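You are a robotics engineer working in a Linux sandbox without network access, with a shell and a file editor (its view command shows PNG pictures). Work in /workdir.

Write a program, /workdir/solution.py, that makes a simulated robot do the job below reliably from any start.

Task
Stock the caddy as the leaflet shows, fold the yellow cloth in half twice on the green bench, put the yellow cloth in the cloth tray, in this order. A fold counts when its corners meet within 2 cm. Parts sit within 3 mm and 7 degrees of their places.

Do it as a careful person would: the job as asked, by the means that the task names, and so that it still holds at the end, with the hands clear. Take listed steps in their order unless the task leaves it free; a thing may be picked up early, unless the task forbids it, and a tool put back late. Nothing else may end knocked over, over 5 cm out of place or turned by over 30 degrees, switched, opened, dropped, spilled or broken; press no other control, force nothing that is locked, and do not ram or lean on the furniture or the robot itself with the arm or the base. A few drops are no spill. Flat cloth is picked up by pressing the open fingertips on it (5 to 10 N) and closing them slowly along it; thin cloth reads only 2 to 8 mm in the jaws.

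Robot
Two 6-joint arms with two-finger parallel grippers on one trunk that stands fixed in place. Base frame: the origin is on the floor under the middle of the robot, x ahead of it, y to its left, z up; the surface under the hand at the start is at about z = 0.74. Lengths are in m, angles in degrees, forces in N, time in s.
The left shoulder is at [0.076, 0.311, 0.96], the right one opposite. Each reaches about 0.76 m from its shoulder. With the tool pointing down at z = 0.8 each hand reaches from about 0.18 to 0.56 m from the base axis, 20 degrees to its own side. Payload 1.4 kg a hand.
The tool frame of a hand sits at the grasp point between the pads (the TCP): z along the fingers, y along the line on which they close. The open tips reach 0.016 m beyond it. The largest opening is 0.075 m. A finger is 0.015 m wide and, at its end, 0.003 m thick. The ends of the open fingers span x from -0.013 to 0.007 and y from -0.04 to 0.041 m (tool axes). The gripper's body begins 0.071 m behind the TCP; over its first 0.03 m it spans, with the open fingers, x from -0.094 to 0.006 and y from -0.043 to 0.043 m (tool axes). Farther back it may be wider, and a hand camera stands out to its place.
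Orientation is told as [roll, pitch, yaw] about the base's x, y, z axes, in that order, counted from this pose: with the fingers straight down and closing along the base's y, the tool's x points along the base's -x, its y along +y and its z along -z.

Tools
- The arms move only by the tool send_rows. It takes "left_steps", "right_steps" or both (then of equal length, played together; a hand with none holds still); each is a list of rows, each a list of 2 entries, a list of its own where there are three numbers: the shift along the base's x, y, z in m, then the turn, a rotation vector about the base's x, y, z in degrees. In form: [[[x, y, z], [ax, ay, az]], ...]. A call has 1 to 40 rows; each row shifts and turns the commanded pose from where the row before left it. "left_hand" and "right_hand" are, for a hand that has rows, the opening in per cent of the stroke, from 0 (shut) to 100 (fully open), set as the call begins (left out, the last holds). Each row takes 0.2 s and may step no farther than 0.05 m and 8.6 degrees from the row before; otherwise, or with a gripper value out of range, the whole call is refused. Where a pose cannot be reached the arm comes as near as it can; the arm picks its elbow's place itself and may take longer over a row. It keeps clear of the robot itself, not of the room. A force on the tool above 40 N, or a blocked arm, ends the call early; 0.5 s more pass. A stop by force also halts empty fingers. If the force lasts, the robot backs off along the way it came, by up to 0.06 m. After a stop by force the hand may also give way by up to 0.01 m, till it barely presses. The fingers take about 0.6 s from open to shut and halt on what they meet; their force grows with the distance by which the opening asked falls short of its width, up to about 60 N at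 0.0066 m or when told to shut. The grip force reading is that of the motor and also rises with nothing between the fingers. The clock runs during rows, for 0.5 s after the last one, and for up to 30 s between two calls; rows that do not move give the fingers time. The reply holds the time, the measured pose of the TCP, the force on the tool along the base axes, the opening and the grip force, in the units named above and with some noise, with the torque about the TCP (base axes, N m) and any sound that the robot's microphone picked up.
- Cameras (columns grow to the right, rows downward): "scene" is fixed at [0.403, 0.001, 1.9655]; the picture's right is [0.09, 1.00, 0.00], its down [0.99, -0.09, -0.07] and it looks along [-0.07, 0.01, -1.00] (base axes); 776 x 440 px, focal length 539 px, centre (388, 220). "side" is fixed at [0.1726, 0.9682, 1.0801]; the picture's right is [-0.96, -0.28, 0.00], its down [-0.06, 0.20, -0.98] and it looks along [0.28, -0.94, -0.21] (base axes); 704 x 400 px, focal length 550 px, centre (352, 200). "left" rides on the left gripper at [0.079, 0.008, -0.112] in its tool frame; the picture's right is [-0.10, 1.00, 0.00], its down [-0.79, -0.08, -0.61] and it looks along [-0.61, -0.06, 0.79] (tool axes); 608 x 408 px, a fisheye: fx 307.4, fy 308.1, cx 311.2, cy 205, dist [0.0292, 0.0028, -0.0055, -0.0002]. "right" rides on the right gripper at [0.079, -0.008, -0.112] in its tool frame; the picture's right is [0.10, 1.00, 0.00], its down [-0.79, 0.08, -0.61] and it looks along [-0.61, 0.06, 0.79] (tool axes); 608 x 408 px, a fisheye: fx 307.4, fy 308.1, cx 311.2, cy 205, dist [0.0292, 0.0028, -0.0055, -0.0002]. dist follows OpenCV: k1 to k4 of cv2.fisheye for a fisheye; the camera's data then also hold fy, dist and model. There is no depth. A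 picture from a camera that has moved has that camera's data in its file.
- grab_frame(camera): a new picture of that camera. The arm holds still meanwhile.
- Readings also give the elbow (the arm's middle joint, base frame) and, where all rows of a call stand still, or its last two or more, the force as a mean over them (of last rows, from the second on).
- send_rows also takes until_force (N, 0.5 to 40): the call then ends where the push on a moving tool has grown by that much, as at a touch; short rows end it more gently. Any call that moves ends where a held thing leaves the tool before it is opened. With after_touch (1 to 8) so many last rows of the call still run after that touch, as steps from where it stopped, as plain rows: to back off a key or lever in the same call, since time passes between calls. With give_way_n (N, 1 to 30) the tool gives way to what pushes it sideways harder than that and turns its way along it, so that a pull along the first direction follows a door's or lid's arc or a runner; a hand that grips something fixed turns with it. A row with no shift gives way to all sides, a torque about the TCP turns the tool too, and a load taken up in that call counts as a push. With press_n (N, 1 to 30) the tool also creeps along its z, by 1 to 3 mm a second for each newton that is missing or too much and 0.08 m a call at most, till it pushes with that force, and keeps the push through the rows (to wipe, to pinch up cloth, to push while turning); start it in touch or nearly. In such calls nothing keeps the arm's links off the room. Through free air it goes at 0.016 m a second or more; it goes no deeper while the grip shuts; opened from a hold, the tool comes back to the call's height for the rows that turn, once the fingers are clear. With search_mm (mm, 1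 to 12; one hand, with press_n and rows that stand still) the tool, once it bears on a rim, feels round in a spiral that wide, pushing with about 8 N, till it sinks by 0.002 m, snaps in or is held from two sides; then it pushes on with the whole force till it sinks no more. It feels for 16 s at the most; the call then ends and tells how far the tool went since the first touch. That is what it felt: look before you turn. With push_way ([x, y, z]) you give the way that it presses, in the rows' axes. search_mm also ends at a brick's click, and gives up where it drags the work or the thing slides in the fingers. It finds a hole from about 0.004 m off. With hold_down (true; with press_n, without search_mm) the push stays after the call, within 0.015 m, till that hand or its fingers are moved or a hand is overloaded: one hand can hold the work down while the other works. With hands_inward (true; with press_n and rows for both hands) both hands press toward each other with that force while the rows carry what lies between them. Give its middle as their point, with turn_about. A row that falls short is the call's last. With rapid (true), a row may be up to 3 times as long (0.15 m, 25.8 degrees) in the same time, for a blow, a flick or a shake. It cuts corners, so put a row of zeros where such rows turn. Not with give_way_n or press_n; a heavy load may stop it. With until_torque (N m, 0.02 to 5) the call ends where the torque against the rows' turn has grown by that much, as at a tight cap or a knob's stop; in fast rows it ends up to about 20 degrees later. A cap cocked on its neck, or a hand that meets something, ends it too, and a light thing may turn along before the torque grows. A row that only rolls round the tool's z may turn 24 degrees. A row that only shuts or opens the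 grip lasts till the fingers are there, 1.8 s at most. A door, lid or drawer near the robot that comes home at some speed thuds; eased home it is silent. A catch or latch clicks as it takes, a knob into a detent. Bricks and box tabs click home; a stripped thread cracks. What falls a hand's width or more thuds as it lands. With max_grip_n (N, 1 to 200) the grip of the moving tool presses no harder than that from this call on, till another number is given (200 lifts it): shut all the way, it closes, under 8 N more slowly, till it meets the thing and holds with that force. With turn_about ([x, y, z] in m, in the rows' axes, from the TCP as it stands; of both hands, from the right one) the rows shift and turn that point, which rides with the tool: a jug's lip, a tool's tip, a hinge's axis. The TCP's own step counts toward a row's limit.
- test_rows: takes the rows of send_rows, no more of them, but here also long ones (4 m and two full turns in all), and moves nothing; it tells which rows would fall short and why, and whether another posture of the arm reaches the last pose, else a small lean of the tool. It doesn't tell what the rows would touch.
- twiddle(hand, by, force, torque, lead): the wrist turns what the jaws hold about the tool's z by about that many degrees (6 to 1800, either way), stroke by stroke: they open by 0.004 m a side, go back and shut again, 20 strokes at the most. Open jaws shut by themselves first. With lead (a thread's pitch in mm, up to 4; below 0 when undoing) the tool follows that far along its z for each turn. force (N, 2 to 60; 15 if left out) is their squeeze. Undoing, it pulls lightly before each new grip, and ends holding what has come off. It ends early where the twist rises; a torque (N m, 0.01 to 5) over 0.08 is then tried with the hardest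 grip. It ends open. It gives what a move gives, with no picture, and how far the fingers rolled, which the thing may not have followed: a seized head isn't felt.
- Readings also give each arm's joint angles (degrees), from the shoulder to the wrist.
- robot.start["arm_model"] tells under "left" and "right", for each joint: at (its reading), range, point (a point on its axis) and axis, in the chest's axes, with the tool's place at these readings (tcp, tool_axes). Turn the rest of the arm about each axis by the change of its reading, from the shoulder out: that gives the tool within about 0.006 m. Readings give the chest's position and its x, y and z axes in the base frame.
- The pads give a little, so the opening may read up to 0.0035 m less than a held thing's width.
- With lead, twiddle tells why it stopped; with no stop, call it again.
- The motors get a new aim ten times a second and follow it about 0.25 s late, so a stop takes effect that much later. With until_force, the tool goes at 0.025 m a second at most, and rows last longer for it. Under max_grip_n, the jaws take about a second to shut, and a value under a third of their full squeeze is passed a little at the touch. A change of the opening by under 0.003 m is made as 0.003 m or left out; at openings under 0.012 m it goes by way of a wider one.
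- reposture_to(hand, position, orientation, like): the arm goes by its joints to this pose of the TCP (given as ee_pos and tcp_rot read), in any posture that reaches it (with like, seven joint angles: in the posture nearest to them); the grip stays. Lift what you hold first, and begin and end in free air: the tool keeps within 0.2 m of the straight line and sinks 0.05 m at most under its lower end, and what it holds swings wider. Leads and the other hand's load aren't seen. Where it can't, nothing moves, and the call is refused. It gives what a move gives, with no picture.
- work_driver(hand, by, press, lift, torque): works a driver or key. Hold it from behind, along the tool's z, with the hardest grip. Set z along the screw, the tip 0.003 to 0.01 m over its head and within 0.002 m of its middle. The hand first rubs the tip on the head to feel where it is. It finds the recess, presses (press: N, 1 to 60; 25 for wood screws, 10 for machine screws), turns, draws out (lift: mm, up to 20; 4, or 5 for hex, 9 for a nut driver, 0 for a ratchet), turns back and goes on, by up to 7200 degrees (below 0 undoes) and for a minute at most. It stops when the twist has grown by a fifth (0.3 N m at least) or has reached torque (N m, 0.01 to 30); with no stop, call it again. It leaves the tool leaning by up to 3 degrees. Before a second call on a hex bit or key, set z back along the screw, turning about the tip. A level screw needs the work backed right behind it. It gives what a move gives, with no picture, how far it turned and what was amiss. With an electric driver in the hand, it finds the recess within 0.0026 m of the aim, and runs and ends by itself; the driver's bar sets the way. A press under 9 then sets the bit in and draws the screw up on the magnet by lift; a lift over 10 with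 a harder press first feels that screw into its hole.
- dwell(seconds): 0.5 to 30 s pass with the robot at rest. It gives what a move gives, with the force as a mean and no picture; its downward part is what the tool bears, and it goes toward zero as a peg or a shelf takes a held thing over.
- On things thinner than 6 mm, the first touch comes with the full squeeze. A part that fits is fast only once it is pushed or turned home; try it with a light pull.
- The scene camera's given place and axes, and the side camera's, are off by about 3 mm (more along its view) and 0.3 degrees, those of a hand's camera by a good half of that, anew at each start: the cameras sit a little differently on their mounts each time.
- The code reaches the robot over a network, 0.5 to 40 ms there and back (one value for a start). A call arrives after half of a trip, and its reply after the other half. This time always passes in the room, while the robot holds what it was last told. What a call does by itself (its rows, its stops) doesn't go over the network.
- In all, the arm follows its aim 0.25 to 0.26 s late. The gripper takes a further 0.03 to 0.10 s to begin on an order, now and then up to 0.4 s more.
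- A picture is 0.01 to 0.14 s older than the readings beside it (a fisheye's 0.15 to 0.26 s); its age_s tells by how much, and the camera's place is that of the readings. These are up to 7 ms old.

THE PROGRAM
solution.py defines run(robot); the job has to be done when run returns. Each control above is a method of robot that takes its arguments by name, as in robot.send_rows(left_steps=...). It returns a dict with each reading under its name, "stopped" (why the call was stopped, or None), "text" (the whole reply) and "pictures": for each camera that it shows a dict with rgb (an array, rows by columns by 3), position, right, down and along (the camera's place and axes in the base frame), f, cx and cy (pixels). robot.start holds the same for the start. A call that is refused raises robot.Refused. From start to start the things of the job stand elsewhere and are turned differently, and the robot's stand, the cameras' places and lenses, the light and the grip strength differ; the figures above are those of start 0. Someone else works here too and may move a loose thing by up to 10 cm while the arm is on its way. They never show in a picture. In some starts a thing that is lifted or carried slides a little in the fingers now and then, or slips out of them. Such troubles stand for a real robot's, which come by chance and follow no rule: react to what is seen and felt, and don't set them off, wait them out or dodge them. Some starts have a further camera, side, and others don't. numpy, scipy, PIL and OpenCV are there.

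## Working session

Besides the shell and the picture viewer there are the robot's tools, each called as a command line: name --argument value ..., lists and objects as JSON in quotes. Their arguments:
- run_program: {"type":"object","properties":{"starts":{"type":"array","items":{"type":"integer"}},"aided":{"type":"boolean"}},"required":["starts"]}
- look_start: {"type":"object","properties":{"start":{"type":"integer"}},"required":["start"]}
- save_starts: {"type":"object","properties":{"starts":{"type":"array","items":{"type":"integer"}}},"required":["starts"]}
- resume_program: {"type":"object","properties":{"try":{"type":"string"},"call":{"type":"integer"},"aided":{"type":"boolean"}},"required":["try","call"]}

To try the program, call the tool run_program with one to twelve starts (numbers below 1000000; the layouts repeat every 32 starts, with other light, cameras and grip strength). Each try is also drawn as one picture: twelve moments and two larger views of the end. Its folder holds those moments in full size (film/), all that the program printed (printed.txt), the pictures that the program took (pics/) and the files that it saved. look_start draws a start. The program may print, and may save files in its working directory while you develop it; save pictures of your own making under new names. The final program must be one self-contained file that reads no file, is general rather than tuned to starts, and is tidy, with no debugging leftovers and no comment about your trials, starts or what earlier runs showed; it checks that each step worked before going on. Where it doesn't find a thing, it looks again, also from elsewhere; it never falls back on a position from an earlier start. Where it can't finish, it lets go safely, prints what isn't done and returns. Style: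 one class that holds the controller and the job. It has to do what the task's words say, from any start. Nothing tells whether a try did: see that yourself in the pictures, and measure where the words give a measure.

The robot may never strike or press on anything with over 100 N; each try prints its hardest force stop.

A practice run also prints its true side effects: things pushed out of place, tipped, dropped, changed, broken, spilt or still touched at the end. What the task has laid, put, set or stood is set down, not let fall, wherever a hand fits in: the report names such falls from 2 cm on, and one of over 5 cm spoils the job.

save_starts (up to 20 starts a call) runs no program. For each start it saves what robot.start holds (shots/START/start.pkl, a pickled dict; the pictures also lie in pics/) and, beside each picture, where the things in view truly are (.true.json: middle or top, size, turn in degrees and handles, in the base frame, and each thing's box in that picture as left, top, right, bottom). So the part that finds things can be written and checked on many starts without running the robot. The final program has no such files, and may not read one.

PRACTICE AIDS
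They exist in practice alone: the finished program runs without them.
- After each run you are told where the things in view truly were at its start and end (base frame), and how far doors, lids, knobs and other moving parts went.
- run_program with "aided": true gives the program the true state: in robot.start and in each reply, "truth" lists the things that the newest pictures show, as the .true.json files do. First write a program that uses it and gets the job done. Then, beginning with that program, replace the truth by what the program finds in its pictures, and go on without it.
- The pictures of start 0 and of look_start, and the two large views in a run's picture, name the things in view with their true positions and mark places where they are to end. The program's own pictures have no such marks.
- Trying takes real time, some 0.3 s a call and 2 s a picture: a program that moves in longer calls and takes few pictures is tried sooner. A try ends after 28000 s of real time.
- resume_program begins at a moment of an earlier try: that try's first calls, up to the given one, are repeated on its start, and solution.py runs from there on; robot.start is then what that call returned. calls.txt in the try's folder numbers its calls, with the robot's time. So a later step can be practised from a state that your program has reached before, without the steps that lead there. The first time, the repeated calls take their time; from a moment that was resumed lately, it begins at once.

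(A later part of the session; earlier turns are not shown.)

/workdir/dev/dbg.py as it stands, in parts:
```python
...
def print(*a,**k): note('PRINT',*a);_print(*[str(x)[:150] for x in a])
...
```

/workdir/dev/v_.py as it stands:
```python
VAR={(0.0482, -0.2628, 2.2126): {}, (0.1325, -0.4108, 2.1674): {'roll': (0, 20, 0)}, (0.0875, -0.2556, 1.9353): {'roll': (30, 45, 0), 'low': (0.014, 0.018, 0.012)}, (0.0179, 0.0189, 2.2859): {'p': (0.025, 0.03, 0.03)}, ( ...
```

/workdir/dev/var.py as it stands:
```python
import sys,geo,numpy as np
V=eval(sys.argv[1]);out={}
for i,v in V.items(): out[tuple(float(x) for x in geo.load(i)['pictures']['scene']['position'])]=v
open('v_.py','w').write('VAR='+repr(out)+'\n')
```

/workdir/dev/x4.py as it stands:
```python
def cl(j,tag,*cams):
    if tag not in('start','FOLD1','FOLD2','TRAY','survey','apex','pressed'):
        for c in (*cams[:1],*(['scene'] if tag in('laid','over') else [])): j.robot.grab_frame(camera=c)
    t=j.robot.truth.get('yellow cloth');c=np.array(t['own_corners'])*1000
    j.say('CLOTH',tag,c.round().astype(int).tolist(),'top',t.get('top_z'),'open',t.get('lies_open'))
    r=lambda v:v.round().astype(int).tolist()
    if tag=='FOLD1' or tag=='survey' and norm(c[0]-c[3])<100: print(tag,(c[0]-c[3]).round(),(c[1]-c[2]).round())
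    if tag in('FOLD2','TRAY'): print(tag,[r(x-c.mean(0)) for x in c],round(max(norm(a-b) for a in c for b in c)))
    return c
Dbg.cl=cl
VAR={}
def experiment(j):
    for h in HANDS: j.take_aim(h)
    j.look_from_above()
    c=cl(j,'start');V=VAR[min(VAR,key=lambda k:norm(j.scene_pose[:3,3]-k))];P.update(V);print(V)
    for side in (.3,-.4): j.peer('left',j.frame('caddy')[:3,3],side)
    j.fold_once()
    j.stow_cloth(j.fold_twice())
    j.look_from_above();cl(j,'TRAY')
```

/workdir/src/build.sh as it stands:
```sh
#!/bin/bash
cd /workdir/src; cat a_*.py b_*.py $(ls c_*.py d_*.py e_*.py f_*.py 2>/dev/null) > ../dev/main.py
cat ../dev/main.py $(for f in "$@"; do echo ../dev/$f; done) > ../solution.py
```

```bash
cd /workdir; sed -n 345,400p src/a_geometry.py; echo -------; sed -n 1,90p src/c_core.py
```

```text
        offset = apply(frame, kind.middle) - points
        passing = norm(offset - rays * np.maximum((offset * rays).sum(1, keepdims=True), 0), axis=1)
        near = np.flatnonzero((passing < kind.reach) & ~covered)
        probes = apply(inv(frame), points[near, None] + steps[:, None] * rays[near, None])
        covered[near] = (distance(kind.shape, probes.astype(np.float32)) < -0.25 * MM).any(1)
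    return covered


def kind_of(shape, paint, step=5 * MM, squeeze=25, **more):
    """A kind of thing. paint lists (colour, lowest, highest) bands of its surface, the telling one first."""
    points, normals = skin(shape, step)
    low, high = points.min(0), points.max(0)
    bands = [(colour, (points[:, 2] >= start * MM) & (points[:, 2] <= end * MM)) for colour, start, end in paint]
    return Bag(shape=shape, points=points, normals=normals, bands=bands, middle=(low + high) / 2,
               reach=norm(high - low) / 2 + step, height=high[2], round=shape[0].half is None,
               half=np.maximum(high, -low)[:2], squeeze=squeeze, **more)


FLOOR, RIM, WALL = 10.5, 33.5, 3
ITEMS = {
    "tissue pack": kind_of(
        [solid([(0, 0), (0, 70)], half=(9.9, 25.9))],
        [("blue", 0, 71)], socket=(60, 30), holds=(54, 60, 66)),
    "dropper bottle": kind_of(
        [solid([(14.2, 0), (15.8, 2), (15.8, 25), (15.8, 50.5), (8.3, 63.5)], marks=(2, 3)),
         solid([(9.6, 63.5), (9.6, 77.5)], marks=(0,)), solid([(4.9, 77.5), (4.9, 95)], marks=())],
        [("brown", 51, 63), ("murky", 0, 24), ("label", 26, 49), ("black", 64, 96)], socket=(0, 30), holds=(47, 52)),
    "air blower": kind_of(
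        [solid([(18.5, 0), (21.3, 2.7), (21.3, 50.7), (18.7, 62.8), (7.8, 74.6)], marks=()),
         solid([(5.4, 74.6), (1.7, 115)], marks=(0,))],
        [("red", 0, 73)], squeeze=10, socket=(-66, 30), holds=(49, 54)),
    "finger cot jar": kind_of(
        [solid([(18.8, 0), (18.8, 49)], marks=()), solid([(19.8, 49), (19.8, 60)])],
        [("orange", 50, 61), ("label", 0, 48)], socket=(60, -34.3), holds=(50, 56)),
    "swab tube": kind_of(
        [solid([(10.8, 0), (10.8, 63)], marks=()), solid([(11.8, 63), (11.8, 78)])],
        [("green", 64, 79), ("label", 38, 60)], step=4 * MM, socket=(0, -34.3), holds=(67, 73)),
    "inspection torch": kind_of(
        [solid([(8.7, 0), (8.7, 53.6)], marks=()), solid([(10.5, 53.6), (10.5, 70)])],
        [("purple", 0, 52), ("white", 69.5, 71)], step=4 * MM, socket=(-66, -34.3), holds=(58, 65)),
}
LEAFLET_STEPS = (("tissue pack", "dropper bottle", "air blower"), ("finger cot jar", "swab tube", "inspection torch"))
BORES = {"dropper bottle": 17.3, "air blower": 22.7, "finger cot jar": 20.2, "swab tube": 12.2, "inspection torch": 10.1}
CADDY = kind_of(
    [solid([(0, 0), (0, FLOOR)], half=(97.8, 63.6)),
     solid([(WALL, FLOOR), (WALL, RIM)], ITEMS["tissue pack"].socket, half=(11.2, 27.2), bore=0),
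     *(solid([(bore + WALL, FLOOR), (bore + WALL, RIM)], ITEMS[name].socket, bore=bore) for name, bore in BORES.items())],
    [("grey", 0, 40)], step=9 * MM)
TRAY = kind_of(
    [solid([(0, 0), (0, 4)], half=(104, 104), marks=()), solid([(5, 0), (5, 22)], half=(104, 104), bore=0)],
    [("white", 0, 30)], step=16 * MM)
KINDS = {"caddy": CADDY, "tray": TRAY, **ITEMS}
-------


# ---------------------------------------------------------------- the job

# Standard deviations of an arm's errors: joint offsets, play, sag for each m of lever,
# what wanders with the posture, and the twist of the camera on its mount.
ARM_DOUBT = np.array([[1.6 * DEG] * 6, [0.15 * DEG] * 5 + [0.4 * DEG], [0.01 * DEG] + [2.5 * DEG] * 2 + [6 * DEG] * 3,
                      [0.2 * DEG] * 6, [1.5 * MM] * 3 + [0.2 * DEG] * 3])
USUAL_PLAY = np.array([0.25, 0.1, 0.15, 0.15, 0.2, 0.3]) * DEG
SCENE_DOUBT = np.array([3 * MM, 3 * MM, 6 * MM] + [0.3 * DEG] * 3)
HAND_WEIGHT_AT = np.array([-0.035, 0.0, -0.1])
SHEET = 0.296
ABOUT = pose(rotation=rot_z(np.pi))
TIP = np.array([0.006, 0.0, FINGER_TIP])
P = dict(p=(0.03, 0.035, 0.035), w=(0.038, 0.07, 0.07), gap=(0.008, 0.008, 0.01), lean=(3, 12, 22), f=(7, 7, 7), stretch=0.004,
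         low=(0.01, 0.014, 0.016), d=(-0.003, -0.004), roll=(10, 30, 20), off=(0.008, 0.065, 0.06), rel=(0.03, 0.03, 0.03),
         sweep=((0.04, 0.02), (0.05, 0.02), (0.03, 0.02)), g=7.5, iron=0, corner=0, bite=0.028)
STILL = [[0.0] * 3] * 2
# Grasps as (the fingers' tilt against the item's axis in degrees, how far the TCP stays off that axis in mm).
UPRIGHT_GRASPS = [(tilt, 0) for tilt in (10, 0, 16, 22, 28, 32, 36, 40, 44, 48, 54)]
LYING_GRASPS = [(tilt, back) for back in (2, 6, 10, 14) for tilt in (58, 64, -50, -56, 90, -90)]


class Job:
    """Moves the arms, keeps track of the things, and does the steps of the job.

    A step that goes wrong raises RuntimeError; the loop round it looks again and tries anew.
    """

    def __init__(self, robot):
        self.robot = robot
        sizes = {"scene": 6, **dict.fromkeys(HANDS, ARM_DOUBT.size), **dict.fromkeys(KINDS, 6), "cloth": 12}
        ends = np.cumsum(list(sizes.values()))
        self.slot = {name: slice(end - size, end) for (name, size), end in zip(sizes.items(), ends)}
        self.errors = np.zeros(ends[-1])
        self.doubt = np.diag(np.r_[SCENE_DOUBT, ARM_DOUBT.ravel(), ARM_DOUBT.ravel(), np.zeros(6 * len(KINDS) + 12)] ** 2)
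        pictures = robot.start["pictures"]
        self.scene_pose = camera_pose(pictures["scene"])
        self.tone = dict.fromkeys(("scene", *HANDS), np.array([-0.2, -0.18, 4.6], np.float32))
        self.arms, self.things, self.leaflet, self.view, self.overview = {}, {}, None, None, None
        for hand in HANDS:
            tool = read_tool(robot.start, hand)
            q = inverse(hand, tool)
            self.arms[hand] = Bag(q=q, aim=tool, way=np.zeros(6), slack=np.zeros(6), opening=STROKE,
                                  mount=inv(tool) @ camera_pose(pictures[hand]))
            self.errors[self.slot[hand]].reshape(5, 6)[1] = USUAL_PLAY
            self.note_joints(hand, q)

    # ---- where things are

    def link_error(self, hand, errors, slack, lever):
        offset, play, sag, wander, _ = errors[self.slot[hand]].reshape(5, 6)
        return offset - play * slack + sag * lever + wander

    def joints(self, hand, errors=None):
        """The true joint angles of an arm."""
        arm = self.arms[hand]
        return arm.q + self.link_error(hand, self.errors if errors is None else errors, arm.slack, arm.lever)

    def frame(self, name, errors=None):
        """The true pose of a hand's tool or of a thing; None is the base."""
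        errors = self.errors if errors is None else errors
        if name is None:
            return np.eye(4)
        if name in HANDS:
            return forward(name, self.joints(name, errors))
        thing = self.things[name]
        return self.frame(thing.parent, errors) @ thing.local @ nudge(errors[self.slot[name]])

    def eye(self, camera, errors=None):
        errors = self.errors if errors is None else errors
        mounted = self.scene_pose if camera == "scene" else self.frame(camera, errors) @ self.arms[camera].mount
        return mounted @ nudge(errors[self.slot[camera]][-6:])

    def sensitivity(self, function, *names):
        """How the pose that function makes of the errors twists with each one that bears on the names."""
        columns, names = set(), list(names)
        for name in filter(None, names):
            columns.update(range(len(self.errors))[self.slot[name]])
            names += [self.things[name].parent] if name in self.things else []
        now, matrix = function(self.errors), np.zeros((6, len(self.errors)))
        for column in columns:
            step = inv(now) @ function(self.errors + 1e-6 * (np.arange(len(self.errors)) == column))
            matrix[:, column] = step[[0, 1, 2, 2, 0, 1], [3, 3, 3, 1, 2, 0]] / 1e-6
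        return matrix

    def enter(self, name, parent, frame, doubt):
        """Starts afresh on a thing that is at about this pose."""
        slot = self.slot[name]
        self.things[name] = Bag(parent=parent, local=inv(self.frame(parent)) @ frame)
```

```bash
cd /workdir; cat src/b_vision.py; cat dev/pv.py
```

```text
# ---------------------------------------------------------------- pictures

# A tone is (log red/green, log blue/green, log brightness), each less that of the bench. A colour is
# a streak in the first two, from its pale end to its deep one, with a width and a range of brightness.
COLOURS = {
    "bench": ((0, 0), (0, 0), 0.07, -0.8, 0.35), "grey": ((0.2, 0.11), (0.25, 0.21), 0.07, -1.5, 1.3),
    "white": ((0.2, 0.11), (0.23, 0.2), 0.1, 0.2, 1.5), "label": ((0.19, 0.07), (0.13, 0.31), 0.09, -0.8, 0.4),
    "black": ((0.07, 0.04), (0.25, 0.11), 0.17, -3, -0.65), "murky": ((0.02, -0.04), (0.42, -0.19), 0.12, -1.9, -0.6),
    "brown": ((0.35, -0.04), (0.74, -0.34), 0.13, -2, -0.45), "yellow": ((0.32, -0.42), (0.34, -0.9), 0.17, -1, 0.7),
    "orange": ((0.7, -0.28), (0.9, -1.0), 0.14, -0.9, 0.6), "red": ((0.72, -0.02), (1.27, -0.16), 0.15, -1.8, 0.1),
    "purple": ((0.16, 0.3), (0.54, 0.81), 0.11, -1.6, -0.3), "blue": ((-0.06, 0.45), (-0.38, 0.91), 0.17, -1.5, 0.4),
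    "green": ((-0.22, -0.14), (-0.58, -0.39), 0.11, -1.2, 0.3),
}


def likeness(tones, colour, shade=0.0):
    """How well tones match a colour, from 0 to 1. shade is how much darker it may be than in the open."""
    pale, deep, width, darkest, brightest = COLOURS[colour]
    red, blue, light = tones[..., 0] - pale[0], tones[..., 1] - pale[1], tones[..., 2]
    dr, db = deep[0] - pale[0], deep[1] - pale[1]
    depth = np.clip((red * dr + blue * db) / (dr ** 2 + db ** 2 + 1e-9), 0, 1)
    aside = np.maximum(np.hypot(red - depth * dr, blue - depth * db) - width, 0)
    return np.exp(-((aside / 0.04) ** 2 + ((light - np.clip(light, darkest - shade, brightest)) / 0.15) ** 2) / 2)


def camera_pose(picture):
    return pose(picture["position"], Rotation.from_matrix(
        np.array([picture["right"], picture["down"], picture["along"]]).T).as_matrix())


def view_of(picture, usual_tone):
    """A picture made ready for measuring. usual_tone stands in where little of the bench shows."""
    rgb = picture["rgb"].astype(np.float32)
    logs = np.log(cv2.GaussianBlur(rgb, (0, 0), 0.8) + 8)
    tones = np.dstack([logs[..., 0] - logs[..., 1], logs[..., 2] - logs[..., 1], logs.mean(2)])
    bench = (tones[..., 0] < -0.1) & (tones[..., 0] > -0.42) & (tones[..., 1] < 0.02) & (tones[..., 2] > 3.5)
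    tone = np.median(tones[bench], 0) if bench.sum() > 4000 else usual_tone
    tones -= tone
    weight, light = (cv2.blur(cv2.blur(layer.astype(np.float32), (61, 61)), (61, 61))
                     for layer in (bench, bench * tones[..., 2]))
    tones[..., 2] -= light / (weight + 0.01)
    return Bag(image=cv2.GaussianBlur(np.log(rgb + 20), (0, 0), 0.6), tones=tones, tone=tone,
               clear=np.ones(bench.shape, np.uint8), pose=camera_pose(picture), shade=0.0,
               focal=np.array([picture["f"], picture.get("fy", picture["f"])]),
               centre=np.array([picture["cx"], picture["cy"]]),
               fisheye=np.array(picture["dist"]) if picture.get("model") == "fisheye" else None)


def pixels(view, points):
    """Where points, given in the camera's axes, show in its picture."""
    if view.fisheye is None:
        return points[..., :2] / np.maximum(points[..., 2:], 1e-3) * view.focal + view.centre
    aside = np.maximum(np.hypot(points[..., 0], points[..., 1]), 1e-9)
    angle = np.minimum(np.arctan2(aside, points[..., 2]), 1.5)
    bent = angle * np.polyval([*view.fisheye[::-1], 1], angle ** 2)
    return points[..., :2] * (bent / aside)[..., None] * view.focal + view.centre


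def project(view, points):
    return pixels(view, apply(inv(view.pose), points))


def sample(image, spots):
    """The image's values at pixel positions of any shape; zero outside it."""
    flat = spots.reshape(-1, 2).astype(np.float32)
    padded = np.resize(flat, (len(flat) // 1024 + 1, 1024, 2)) if len(flat) else np.zeros((1, 1024, 2), np.float32)
    values = cv2.remap(image, padded, None, cv2.INTER_LINEAR).reshape(-1, *image.shape[2:])
    return values[:len(flat)].reshape(spots.shape[:-1] + image.shape[2:])


def mask_out(view, hulls):
    """Marks the picture's rim and what lies behind convex pieces, given by their corners, as not clear."""
    for corners in hulls:
        points = corners[:, None] + np.linspace(0, 1, 7)[:, None, None, None] * (corners - corners[:, None])
        points = apply(inv(view.pose), points.reshape(-1, 3))
        points = points[unit(points)[:, 2] > 0.3]
        if len(points):
            cv2.fillConvexPoly(view.clear, cv2.convexHull(pixels(view, points).astype(np.int32)), 0)
    if view.fisheye is not None:
        view.clear &= cv2.circle(np.zeros_like(view.clear), tuple(int(c) for c in view.centre), 340, 1, -1)
    view.clear = cv2.erode(view.clear, np.ones((9, 9), np.uint8), borderValue=0)


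def colour_support(view, kind, points, normals, shifts=0, seen=True):
    """How well the colours agree with a kind whose skin lies at points, which may hold many placings."""
    spots = project(view, points) + shifts
    weights = np.maximum((unit(view.pose[:3, 3] - points) * normals).sum(-1) - 0.15, 0) * seen
    total = weights.sum(-1) + 1e-6
    weights = weights * sample(view.clear, spots)
    tones = sample(view.tones, spots)
    matches, shares = [], []
    for colour, band in kind.bands:
        area = weights[..., band].sum(-1)
        matches.append((weights[..., band] * likeness(tones[..., band, :], colour, view.shade)).sum(-1) / (area + 1e-6))
        shares.append(np.minimum(area / total, 0.15) + 1e-6)
    logs = (np.log(np.array(matches) + 0.1) * shares).sum(0) / np.sum(shares, 0)
    return (np.exp(logs) - 0.1) * np.minimum(weights.sum(-1) / total / 0.3, 1)


def contrast(change):
    """The size of a change in the log image, counting colour more than brightness."""
    light = change.mean(-1, keepdims=True)
    return np.sqrt(light[..., 0] ** 2 + 3 * ((change - light) ** 2).sum(-1))


def firmness(slope):
    return slope ** 2 / (slope ** 2 + 0.04 ** 2)


def visible_edges(view, kind, frame, others):
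    """The visible edge points in the kind's frame, their pixels, their normals there, and the share in view."""
    eye = view.pose[:3, 3]
    step = 4 * norm(eye - apply(frame, kind.middle)) / view.focal[0]
    points, directions = edges(kind.shape, apply(inv(frame), eye), max(step, kind.reach / 25))
    own = ~hidden(apply(frame, points), eye, [(kind, frame)])
    points, directions = points[own], directions[own]
    spots = project(view, apply(frame, points))
    along = unit(project(view, apply(frame, points + 1e-4 * directions)) - spots)
    keep = sample(view.clear, spots) > 0
    keep[keep] = ~hidden(apply(frame, points[keep]), eye, others)
    return points[keep], spots[keep], along[keep, ::-1] * (-1, 1), keep.sum() / max(len(keep), 1)


def nearest_edges(offsets, slopes, expected, spread):
    """On each profile across an edge, the firm step nearest to where it is expected, and its weight."""
    peaks = (slopes[:, 1:-1] >= slopes[:, :-2]) & (slopes[:, 1:-1] > slopes[:, 2:])
    merit = peaks * firmness(slopes[:, 1:-1]) * np.exp(-0.5 * ((offsets[1:-1] - expected[:, None]) / spread) ** 2)
    row, best = np.arange(len(slopes)), merit.argmax(1)
    before, top, after = (slopes[row, best + k] for k in range(3))
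    fine = np.clip(0.25 * (before - after) / np.minimum(before - 2 * top + after, -1e-9), -0.25, 0.25)
    return offsets[best + 1] + fine, merit[row, best]


def best_shift(view, kind, frame, spots, normals, radius):
    """The shift in the picture, within a radius, at which a kind's edges and colours agree best."""
    span = np.arange(-radius, radius + 0.1, max(1.0, radius / 24))
    shifts = lattice(span, span)
    shifts = shifts[norm(shifts, axis=1) <= radius, None]
    few = slice(None, None, len(spots) // 150 + 1)
    at, across = spots[few] + shifts, normals[few]
    support = firmness(contrast(sample(view.image, at + across) - sample(view.image, at - across)) / 2)
    merit = (support * sample(view.clear, at)).mean(1) * (1 - 0.2 * (norm(shifts[:, 0], axis=1) / radius) ** 2)
    likely = np.argsort(-merit)[:150]
    colours = colour_support(view, kind, apply(frame, kind.points), kind.normals @ frame[:3, :3].T, shifts[likely])
    return shifts[likely[np.argmax(merit[likely] * (0.3 + colours))], 0]


def register(view, kind, frame, covariance, others):
    """Fits a kind's edges to the picture, starting from a pose with the covariance of its twist.

    Gives None if too little of it would show; else the twist found, its covariance, the share
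    of the thing that is in view, and how well its edges and colours agree with the picture.
    """
    twist, information, offsets = np.zeros(6), inv(covariance), np.arange(-7, 7.1, 0.5)
    for stage, spread in enumerate((None, 2.5, 1.6, 1.0)):
        placed = frame @ nudge(twist)
        points, spots, normals, share = visible_edges(view, kind, placed, others)
        if len(points) < 10 or share < 0.15:
            return None
        moved = [project(view, apply(frame @ nudge(twist + step), points)) for step in 1e-5 * np.eye(6)]
        jacobian = np.stack([((there - spots) * normals).sum(1) / 1e-5 for there in moved], 1)
        if stage == 0:
            radius = 3.5 * np.sqrt(np.percentile(((jacobian @ covariance) * jacobian).sum(1), 80))
            if radius > 3:
                shift = best_shift(view, kind, placed, spots, normals, min(radius, 60))
                weighted = jacobian.T / len(points)
                twist = np.linalg.solve(information + weighted @ jacobian, weighted @ (normals @ shift))
            continue
        line = spots[:, None] + np.arange(-7.5, 7.6, 0.5)[:, None] * normals[:, None]
        beside = normals[:, None, ::-1] * (-1, 1)
        profile = sum(sample(view.image, line + k * beside) for k in (-1.5, 0, 1.5)) / 3
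        slopes, start = contrast(profile[:, 2:] - profile[:, :-2]), twist
        for _ in range(3):
            found, weights = nearest_edges(offsets, slopes, jacobian @ (twist - start), spread)
            weighted = jacobian.T * weights
            posterior = inv(information + weighted @ jacobian)
            twist = posterior @ weighted @ (found + jacobian @ start)
    placed = frame @ nudge(twist)
    points = apply(placed, kind.points)
    colours = colour_support(view, kind, points, kind.normals @ placed[:3, :3].T,
                             seen=~hidden(points, view.pose[:3, 3], others))
    return Bag(twist=twist, covariance=posterior, pose=placed, share=share, edges=weights.mean(),
               quality=weights.mean() * np.sqrt(max(colours, 0)), surprise=np.sqrt(twist @ information @ twist))


def convincing(fit, least=0.33):
    return fit is not None and fit.edges > 0.42 and fit.quality > least


def resting(kind, lying):
    """A kind's poses on the bench about the vertical through its middle: upright, or on its side."""
    if not lying:
        yaws = [0] if kind.round else np.arange(0, 90 if kind is TRAY else 180, 7.5) * DEG
        return [pose(TABLE * UP, rot_z(yaw)) for yaw in yaws]
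    return [pose((TABLE + kind.half[0]) * UP, rot_z(yaw) @ rot_y(np.pi / 2)) @ pose(-kind.middle[2] * UP)
            for yaw in np.arange(0, 360, 12) * DEG]


def resting_doubt(frame, shift, yaw, tipping=0.2 * DEG):
    """The covariance of the twist of a thing that rests on the bench, but only roughly at this pose."""
    axes = np.kron(np.eye(2), frame[:3, :3])
    return axes.T @ np.diag(np.square([shift, shift, 0.08 * tipping, tipping, tipping, yaw])) @ axes


def on_bench(view, points):
    """The share of the clear ones among points, along their last axis but one, that show bench or cloth."""
    spots = project(view, points)
    clear, tones = sample(view.clear, spots), sample(view.tones, spots)
    return (clear * np.maximum(likeness(tones, "bench"), likeness(tones, "yellow"))).sum(-1) / (clear.sum(-1) + 1)


def detect(view, kind, places, others, lying=False):
    """The best convincing fit of a kind that rests on the bench near any of the places, or None."""
    large = kind in (CADDY, TRAY)
    offsets = np.c_[places, np.zeros(len(places))]
    radius = kind.reach if lying else norm(kind.half) if not kind.round else kind.half[0]
    ring = np.array([heading_vector(angle) for angle in np.arange(0, 360, 18) * DEG])
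    surround = np.minimum(on_bench(view, offsets[:, None] + (radius + 10 * MM) * ring + TABLE * UP) / 0.55, 1)
    core = offsets[:, None] + 0.6 * kind.half.min() * ring[::4] + TABLE * UP
    core = core + UP * (kind.half[0] if lying else kind.middle[2] * np.linspace(0.5, 1.8, 5)[:, None])
    promising = (surround > 0.5) & (on_bench(view, core) < (0.3 if large else 0.7))
    offsets, surround = offsets[promising], surround[promising]
    few = np.random.default_rng(0).permutation(len(kind.points))[:50 if large else 140]
    sketch = Bag(bands=[(colour, band[few]) for colour, band in kind.bands])
    frames, merits, fits = resting(kind, lying), [], []
    for frame in frames:
        merits.append(surround * colour_support(view, sketch, apply(frame, kind.points[few]) + offsets[:, None],
                                                kind.normals[few] @ frame[:3, :3].T))
        if not lying and not kind.round:
            margin = apply(frame, loop(kind.shape[0], 16 * MM, 0, kind.reach / 3)[0])
            merits[-1] *= 0.5 + 0.5 * on_bench(view, margin + offsets[:, None])
    merits = np.array(merits)
    for _ in range(6):
        if merits.size == 0 or merits.max() < 0.2:
            break
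        which, where = np.unravel_index(merits.argmax(), merits.shape)
        merits[:, norm(offsets - offsets[where], axis=1) < 0.3 * kind.reach] = 0
        for spin in (0, 180) if kind is CADDY else (0,) if kind.round else (0, -15, 15, -30, 30):
            frame = pose(offsets[where], rot_z(spin * DEG)) @ frames[which]
            yaw = 0.01 * DEG if kind.round and not lying else 6 * DEG
            fit = register(view, kind, frame, resting_doubt(frame, 4 * MM, yaw), others)
            if convincing(fit, 0.47) and fit.share > 0.4 and not overlaps(kind, fit.pose, others):
                fits.append(fit)
    return max(fits, key=lambda fit: fit.quality, default=None)


def overlaps(kind, frame, others):
    middle = apply(frame, kind.middle)
    return any((abs(apply(inv(there), middle)[:2]) < other.half + 0.4 * kind.half.min()).all()
               and abs(apply(inv(there), middle)[2]) < other.height + 0.04 for other, there in others)


def table_map(view, layer, height=TABLE, cell=CELL):
    """A layer of the picture laid out on a level plane, and the place of each of its cells."""
    xs, ys = np.arange(0.1, 1.1, cell), np.arange(-0.85, 0.85, cell)
    places = lattice(xs, ys, [height]).reshape(len(xs), len(ys), 3)
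    return sample(layer.astype(np.float32), project(view, places)), places


def room_map(view, *colours):
    """A function that tells how far places lie within the part of the bench that shows these colours; outside, below 0."""
    layer, places = table_map(view, np.max([likeness(view.tones, colour) for colour in colours], 0) * view.clear)
    inside = cv2.medianBlur((layer > 0.15).astype(np.uint8), 5)
    depth = CELL * (cv2.distanceTransform(inside, cv2.DIST_L2, 5) - cv2.distanceTransform(1 - inside, cv2.DIST_L2, 5))
    return lambda points: sample(depth, (points[..., 1::-1] - places[0, 0, 1::-1]) / CELL)


def largest_patch(mask):
    count, labels, stats, _ = cv2.connectedComponentsWithStats(mask.astype(np.uint8))
    return labels == 1 + stats[1:, cv2.CC_STAT_AREA].argmax() if count > 1 else np.zeros(mask.shape, bool)


def find_leaflet(view, others):
    """The four corners of the leaflet that leans back behind the work, foot first, or None."""
    paper, places = table_map(view, likeness(view.tones, "white") * view.clear)
    bench = largest_patch(table_map(view, likeness(view.tones, "bench"))[0] > 0.5).astype(np.uint8)
    cv2.fillConvexPoly(bench, cv2.convexHull(cv2.findNonZero(bench)), 1)
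    paper = (paper > 0.3) & (places[..., 0] > 0.56) & (bench > 0)
    for kind, frame in others:
        paper &= (abs(apply(inv(frame), places)[..., :2]) > kind.half + 0.012).any(-1)
    paper = largest_patch(cv2.morphologyEx(paper.astype(np.uint8), cv2.MORPH_CLOSE, np.ones((5, 5), np.uint8)))
    if paper.sum() < 300:
        return None
    hull = cv2.approxPolyDP(cv2.convexHull(places[paper][:, :2].astype(np.float32)), 0.008, True)[:, 0]
    sides = [(a, b) for a, b in zip(hull, np.roll(hull, -1, 0)) if a[1] - b[1] > max(1.7 * abs(a[0] - b[0]), 0.12)]
    if not sides:
        return None
    foot = np.c_[np.array(min(sides, key=lambda side: side[0][0] + side[1][0])), [TABLE] * 2]
    return np.r_[foot, foot + 0.125 * np.cross(UP, unit(foot[1] - foot[0])) + 0.265 * UP]


def cloth_patch(view):
    """The yellow cloth on the bench: its area, the points of its outline with their normals, and which are in clear view."""
    cell = CELL / 2
    yellow, places = table_map(view, likeness(view.tones, "yellow", view.shade), TABLE + MM, cell)
    clear = table_map(view, view.clear, TABLE + MM, cell)[0] > 0.99
    patch = cv2.morphologyEx(((yellow > 0.5) & clear).astype(np.uint8), cv2.MORPH_CLOSE, np.ones((3, 3), np.uint8))
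    contours = cv2.findContours(patch, cv2.RETR_EXTERNAL, cv2.CHAIN_APPROX_NONE)[0]
    areas = np.array([cv2.contourArea(contour) * cell ** 2 for contour in contours])
    if areas.max(initial=0) < 0.001:
        return None
    kept = np.flatnonzero(areas > (0.5 if view.fisheye is None else 0.05) * areas.max())
    columns, rows = np.concatenate([contours[k][:, 0] for k in kept]).T
    free = cv2.erode(clear.astype(np.uint8), np.ones((5, 5), np.uint8))[rows, columns] > 0
    slopes = np.gradient(cv2.GaussianBlur(patch.astype(np.float32), (0, 0), 2))
    normals = -unit(np.c_[slopes[0][rows, columns], slopes[1][rows, columns], np.zeros(len(rows))])
    return Bag(area=areas[kept].sum(), rim=places[rows, columns] + cell / 2 * normals, normals=normals, free=free)


def corners_of(patch):
    """The corners of the box round a patch of cloth, anticlockwise from the near right one."""
    box = np.c_[cv2.boxPoints(cv2.minAreaRect(patch.rim[:, :2].astype(np.float32))), [TABLE] * 4]
    return box[np.argsort([wrap(bearing(corner - box.mean(0))) for corner in box])]
from ov import *
o=eval('dict(%s)'%(sys.argv[2] if len(sys.argv)>2 else ''));ims=[];W=o.get('w',324)
for run,ms in eval(sys.argv[1]):
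    n=0;tr=None
    for k,kw,r in load(run):
        if k not in('state','start'): n+=1
        if k=='grab_frame' and (ms(n,kw['camera']) if callable(ms) else n in ms):
            p=r['pictures'][kw['camera']];im=p['rgb']
            if kw['camera'] in('scene','side'):
                c=[t for t in r.get('truth') or [] if t['name']=='yellow cloth'];c=np.array(c[0]['centre']) if c else np.array([.42,-.08,.74])
                u=geo.proj(p,c);s=o.get('s',.3)*p['f']/norm(c-p['position']);M=np.array([[W/2/s,0,W/2-u[0]*W/2/s],[0,W/2/s,W*.336-u[1]*W/2/s]])
                im=cv2.warpAffine(im,M,(W,int(W*.671)),flags=cv2.INTER_CUBIC)
            else:
                if 'crop' in o: x=o['crop'];im=im[x[1]:x[3],x[0]:x[2]]
                im=cv2.resize(im,(W,int(W*.671)),interpolation=cv2.INTER_AREA)
            im=np.ascontiguousarray((255*(im/255.)**.8).astype(np.uint8));cv2.putText(im,'%s %d %s'%(run,n,kw['camera'][:2]),(3,14),0,.45,(255,255,255),1);ims.append(im)
geo.save(geo.grid(ims[:o.get('n',24)],1300//W),'a');print(len(ims))
```

```bash
cd /workdir/dev; cat > mk21.py <<'E'
def v(p,l0,l1,l2,off=.008,**k):
    return dict(p=(p,.035,.035),w=(p+.008,.07,.07),lean=(l0,l1,l2),off=(off,.065,.06),**k)
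V={7:v(.02,3,15,25),39:v(.025,3,25,30),29:v(.015,3,10,22,corner=.07),61:v(.03,3,15,22,iron=.017,corner=.21),
3:v(.02,6,15,25,.012,g=20),35:v(.025,3,20,20,.006,iron=.015,corner=.07),26:v(.02,2,25,25,corner=.21,g=20),58:v(.015,6,10,30),
10:v(.03,3,15,22,.004,corner=.07,bite=.035),42:v(.025,6,20,20),19:v(.02,3,25,22,iron=.012,corner=.21,bite=.02),51:v(.018,3,15,35)}
print(V)
E
python var.py "$(python mk21.py)"; ../src/build.sh dbg.py x4.py v_.py; python -m py_compile ../solution.py; cat t_cl.py | head -30
```

```text
from main import *;import geo,time
np.set_printoptions(precision=0,suppress=True,linewidth=200)
for i in range(32):
    st=geo.load(i);v=view_of(st['pictures']['scene'],np.array([-.2,-.18,4.6],np.float32))
    hulls=[]
    for h in HANDS: hulls+=arm_hulls(h,inverse(h,read_tool(st,h)),.075)
    mask_out(v,hulls);t=time.time();p=cloth_patch(v);c=corners_of(p);T=np.array(geo.truth(i)['yellow cloth']['corners'])
    e=np.array([(x-T[norm(T-x,axis=1).argmin()])[:2] for x in c])*1000
    b=geo.truth(i)['green bench']
    print(i,'%.3f'%p.area,e.mean(0),(e-e.mean(0)).ravel(),norm(c-np.roll(c,-1,0),axis=1)*1000,'%.2f'%(time.time()-t),c.mean(0)[:2]*1000,'bench',np.array(b.get('top',b.get('centre'))[:2])*1000,b.get('yaw'))
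```

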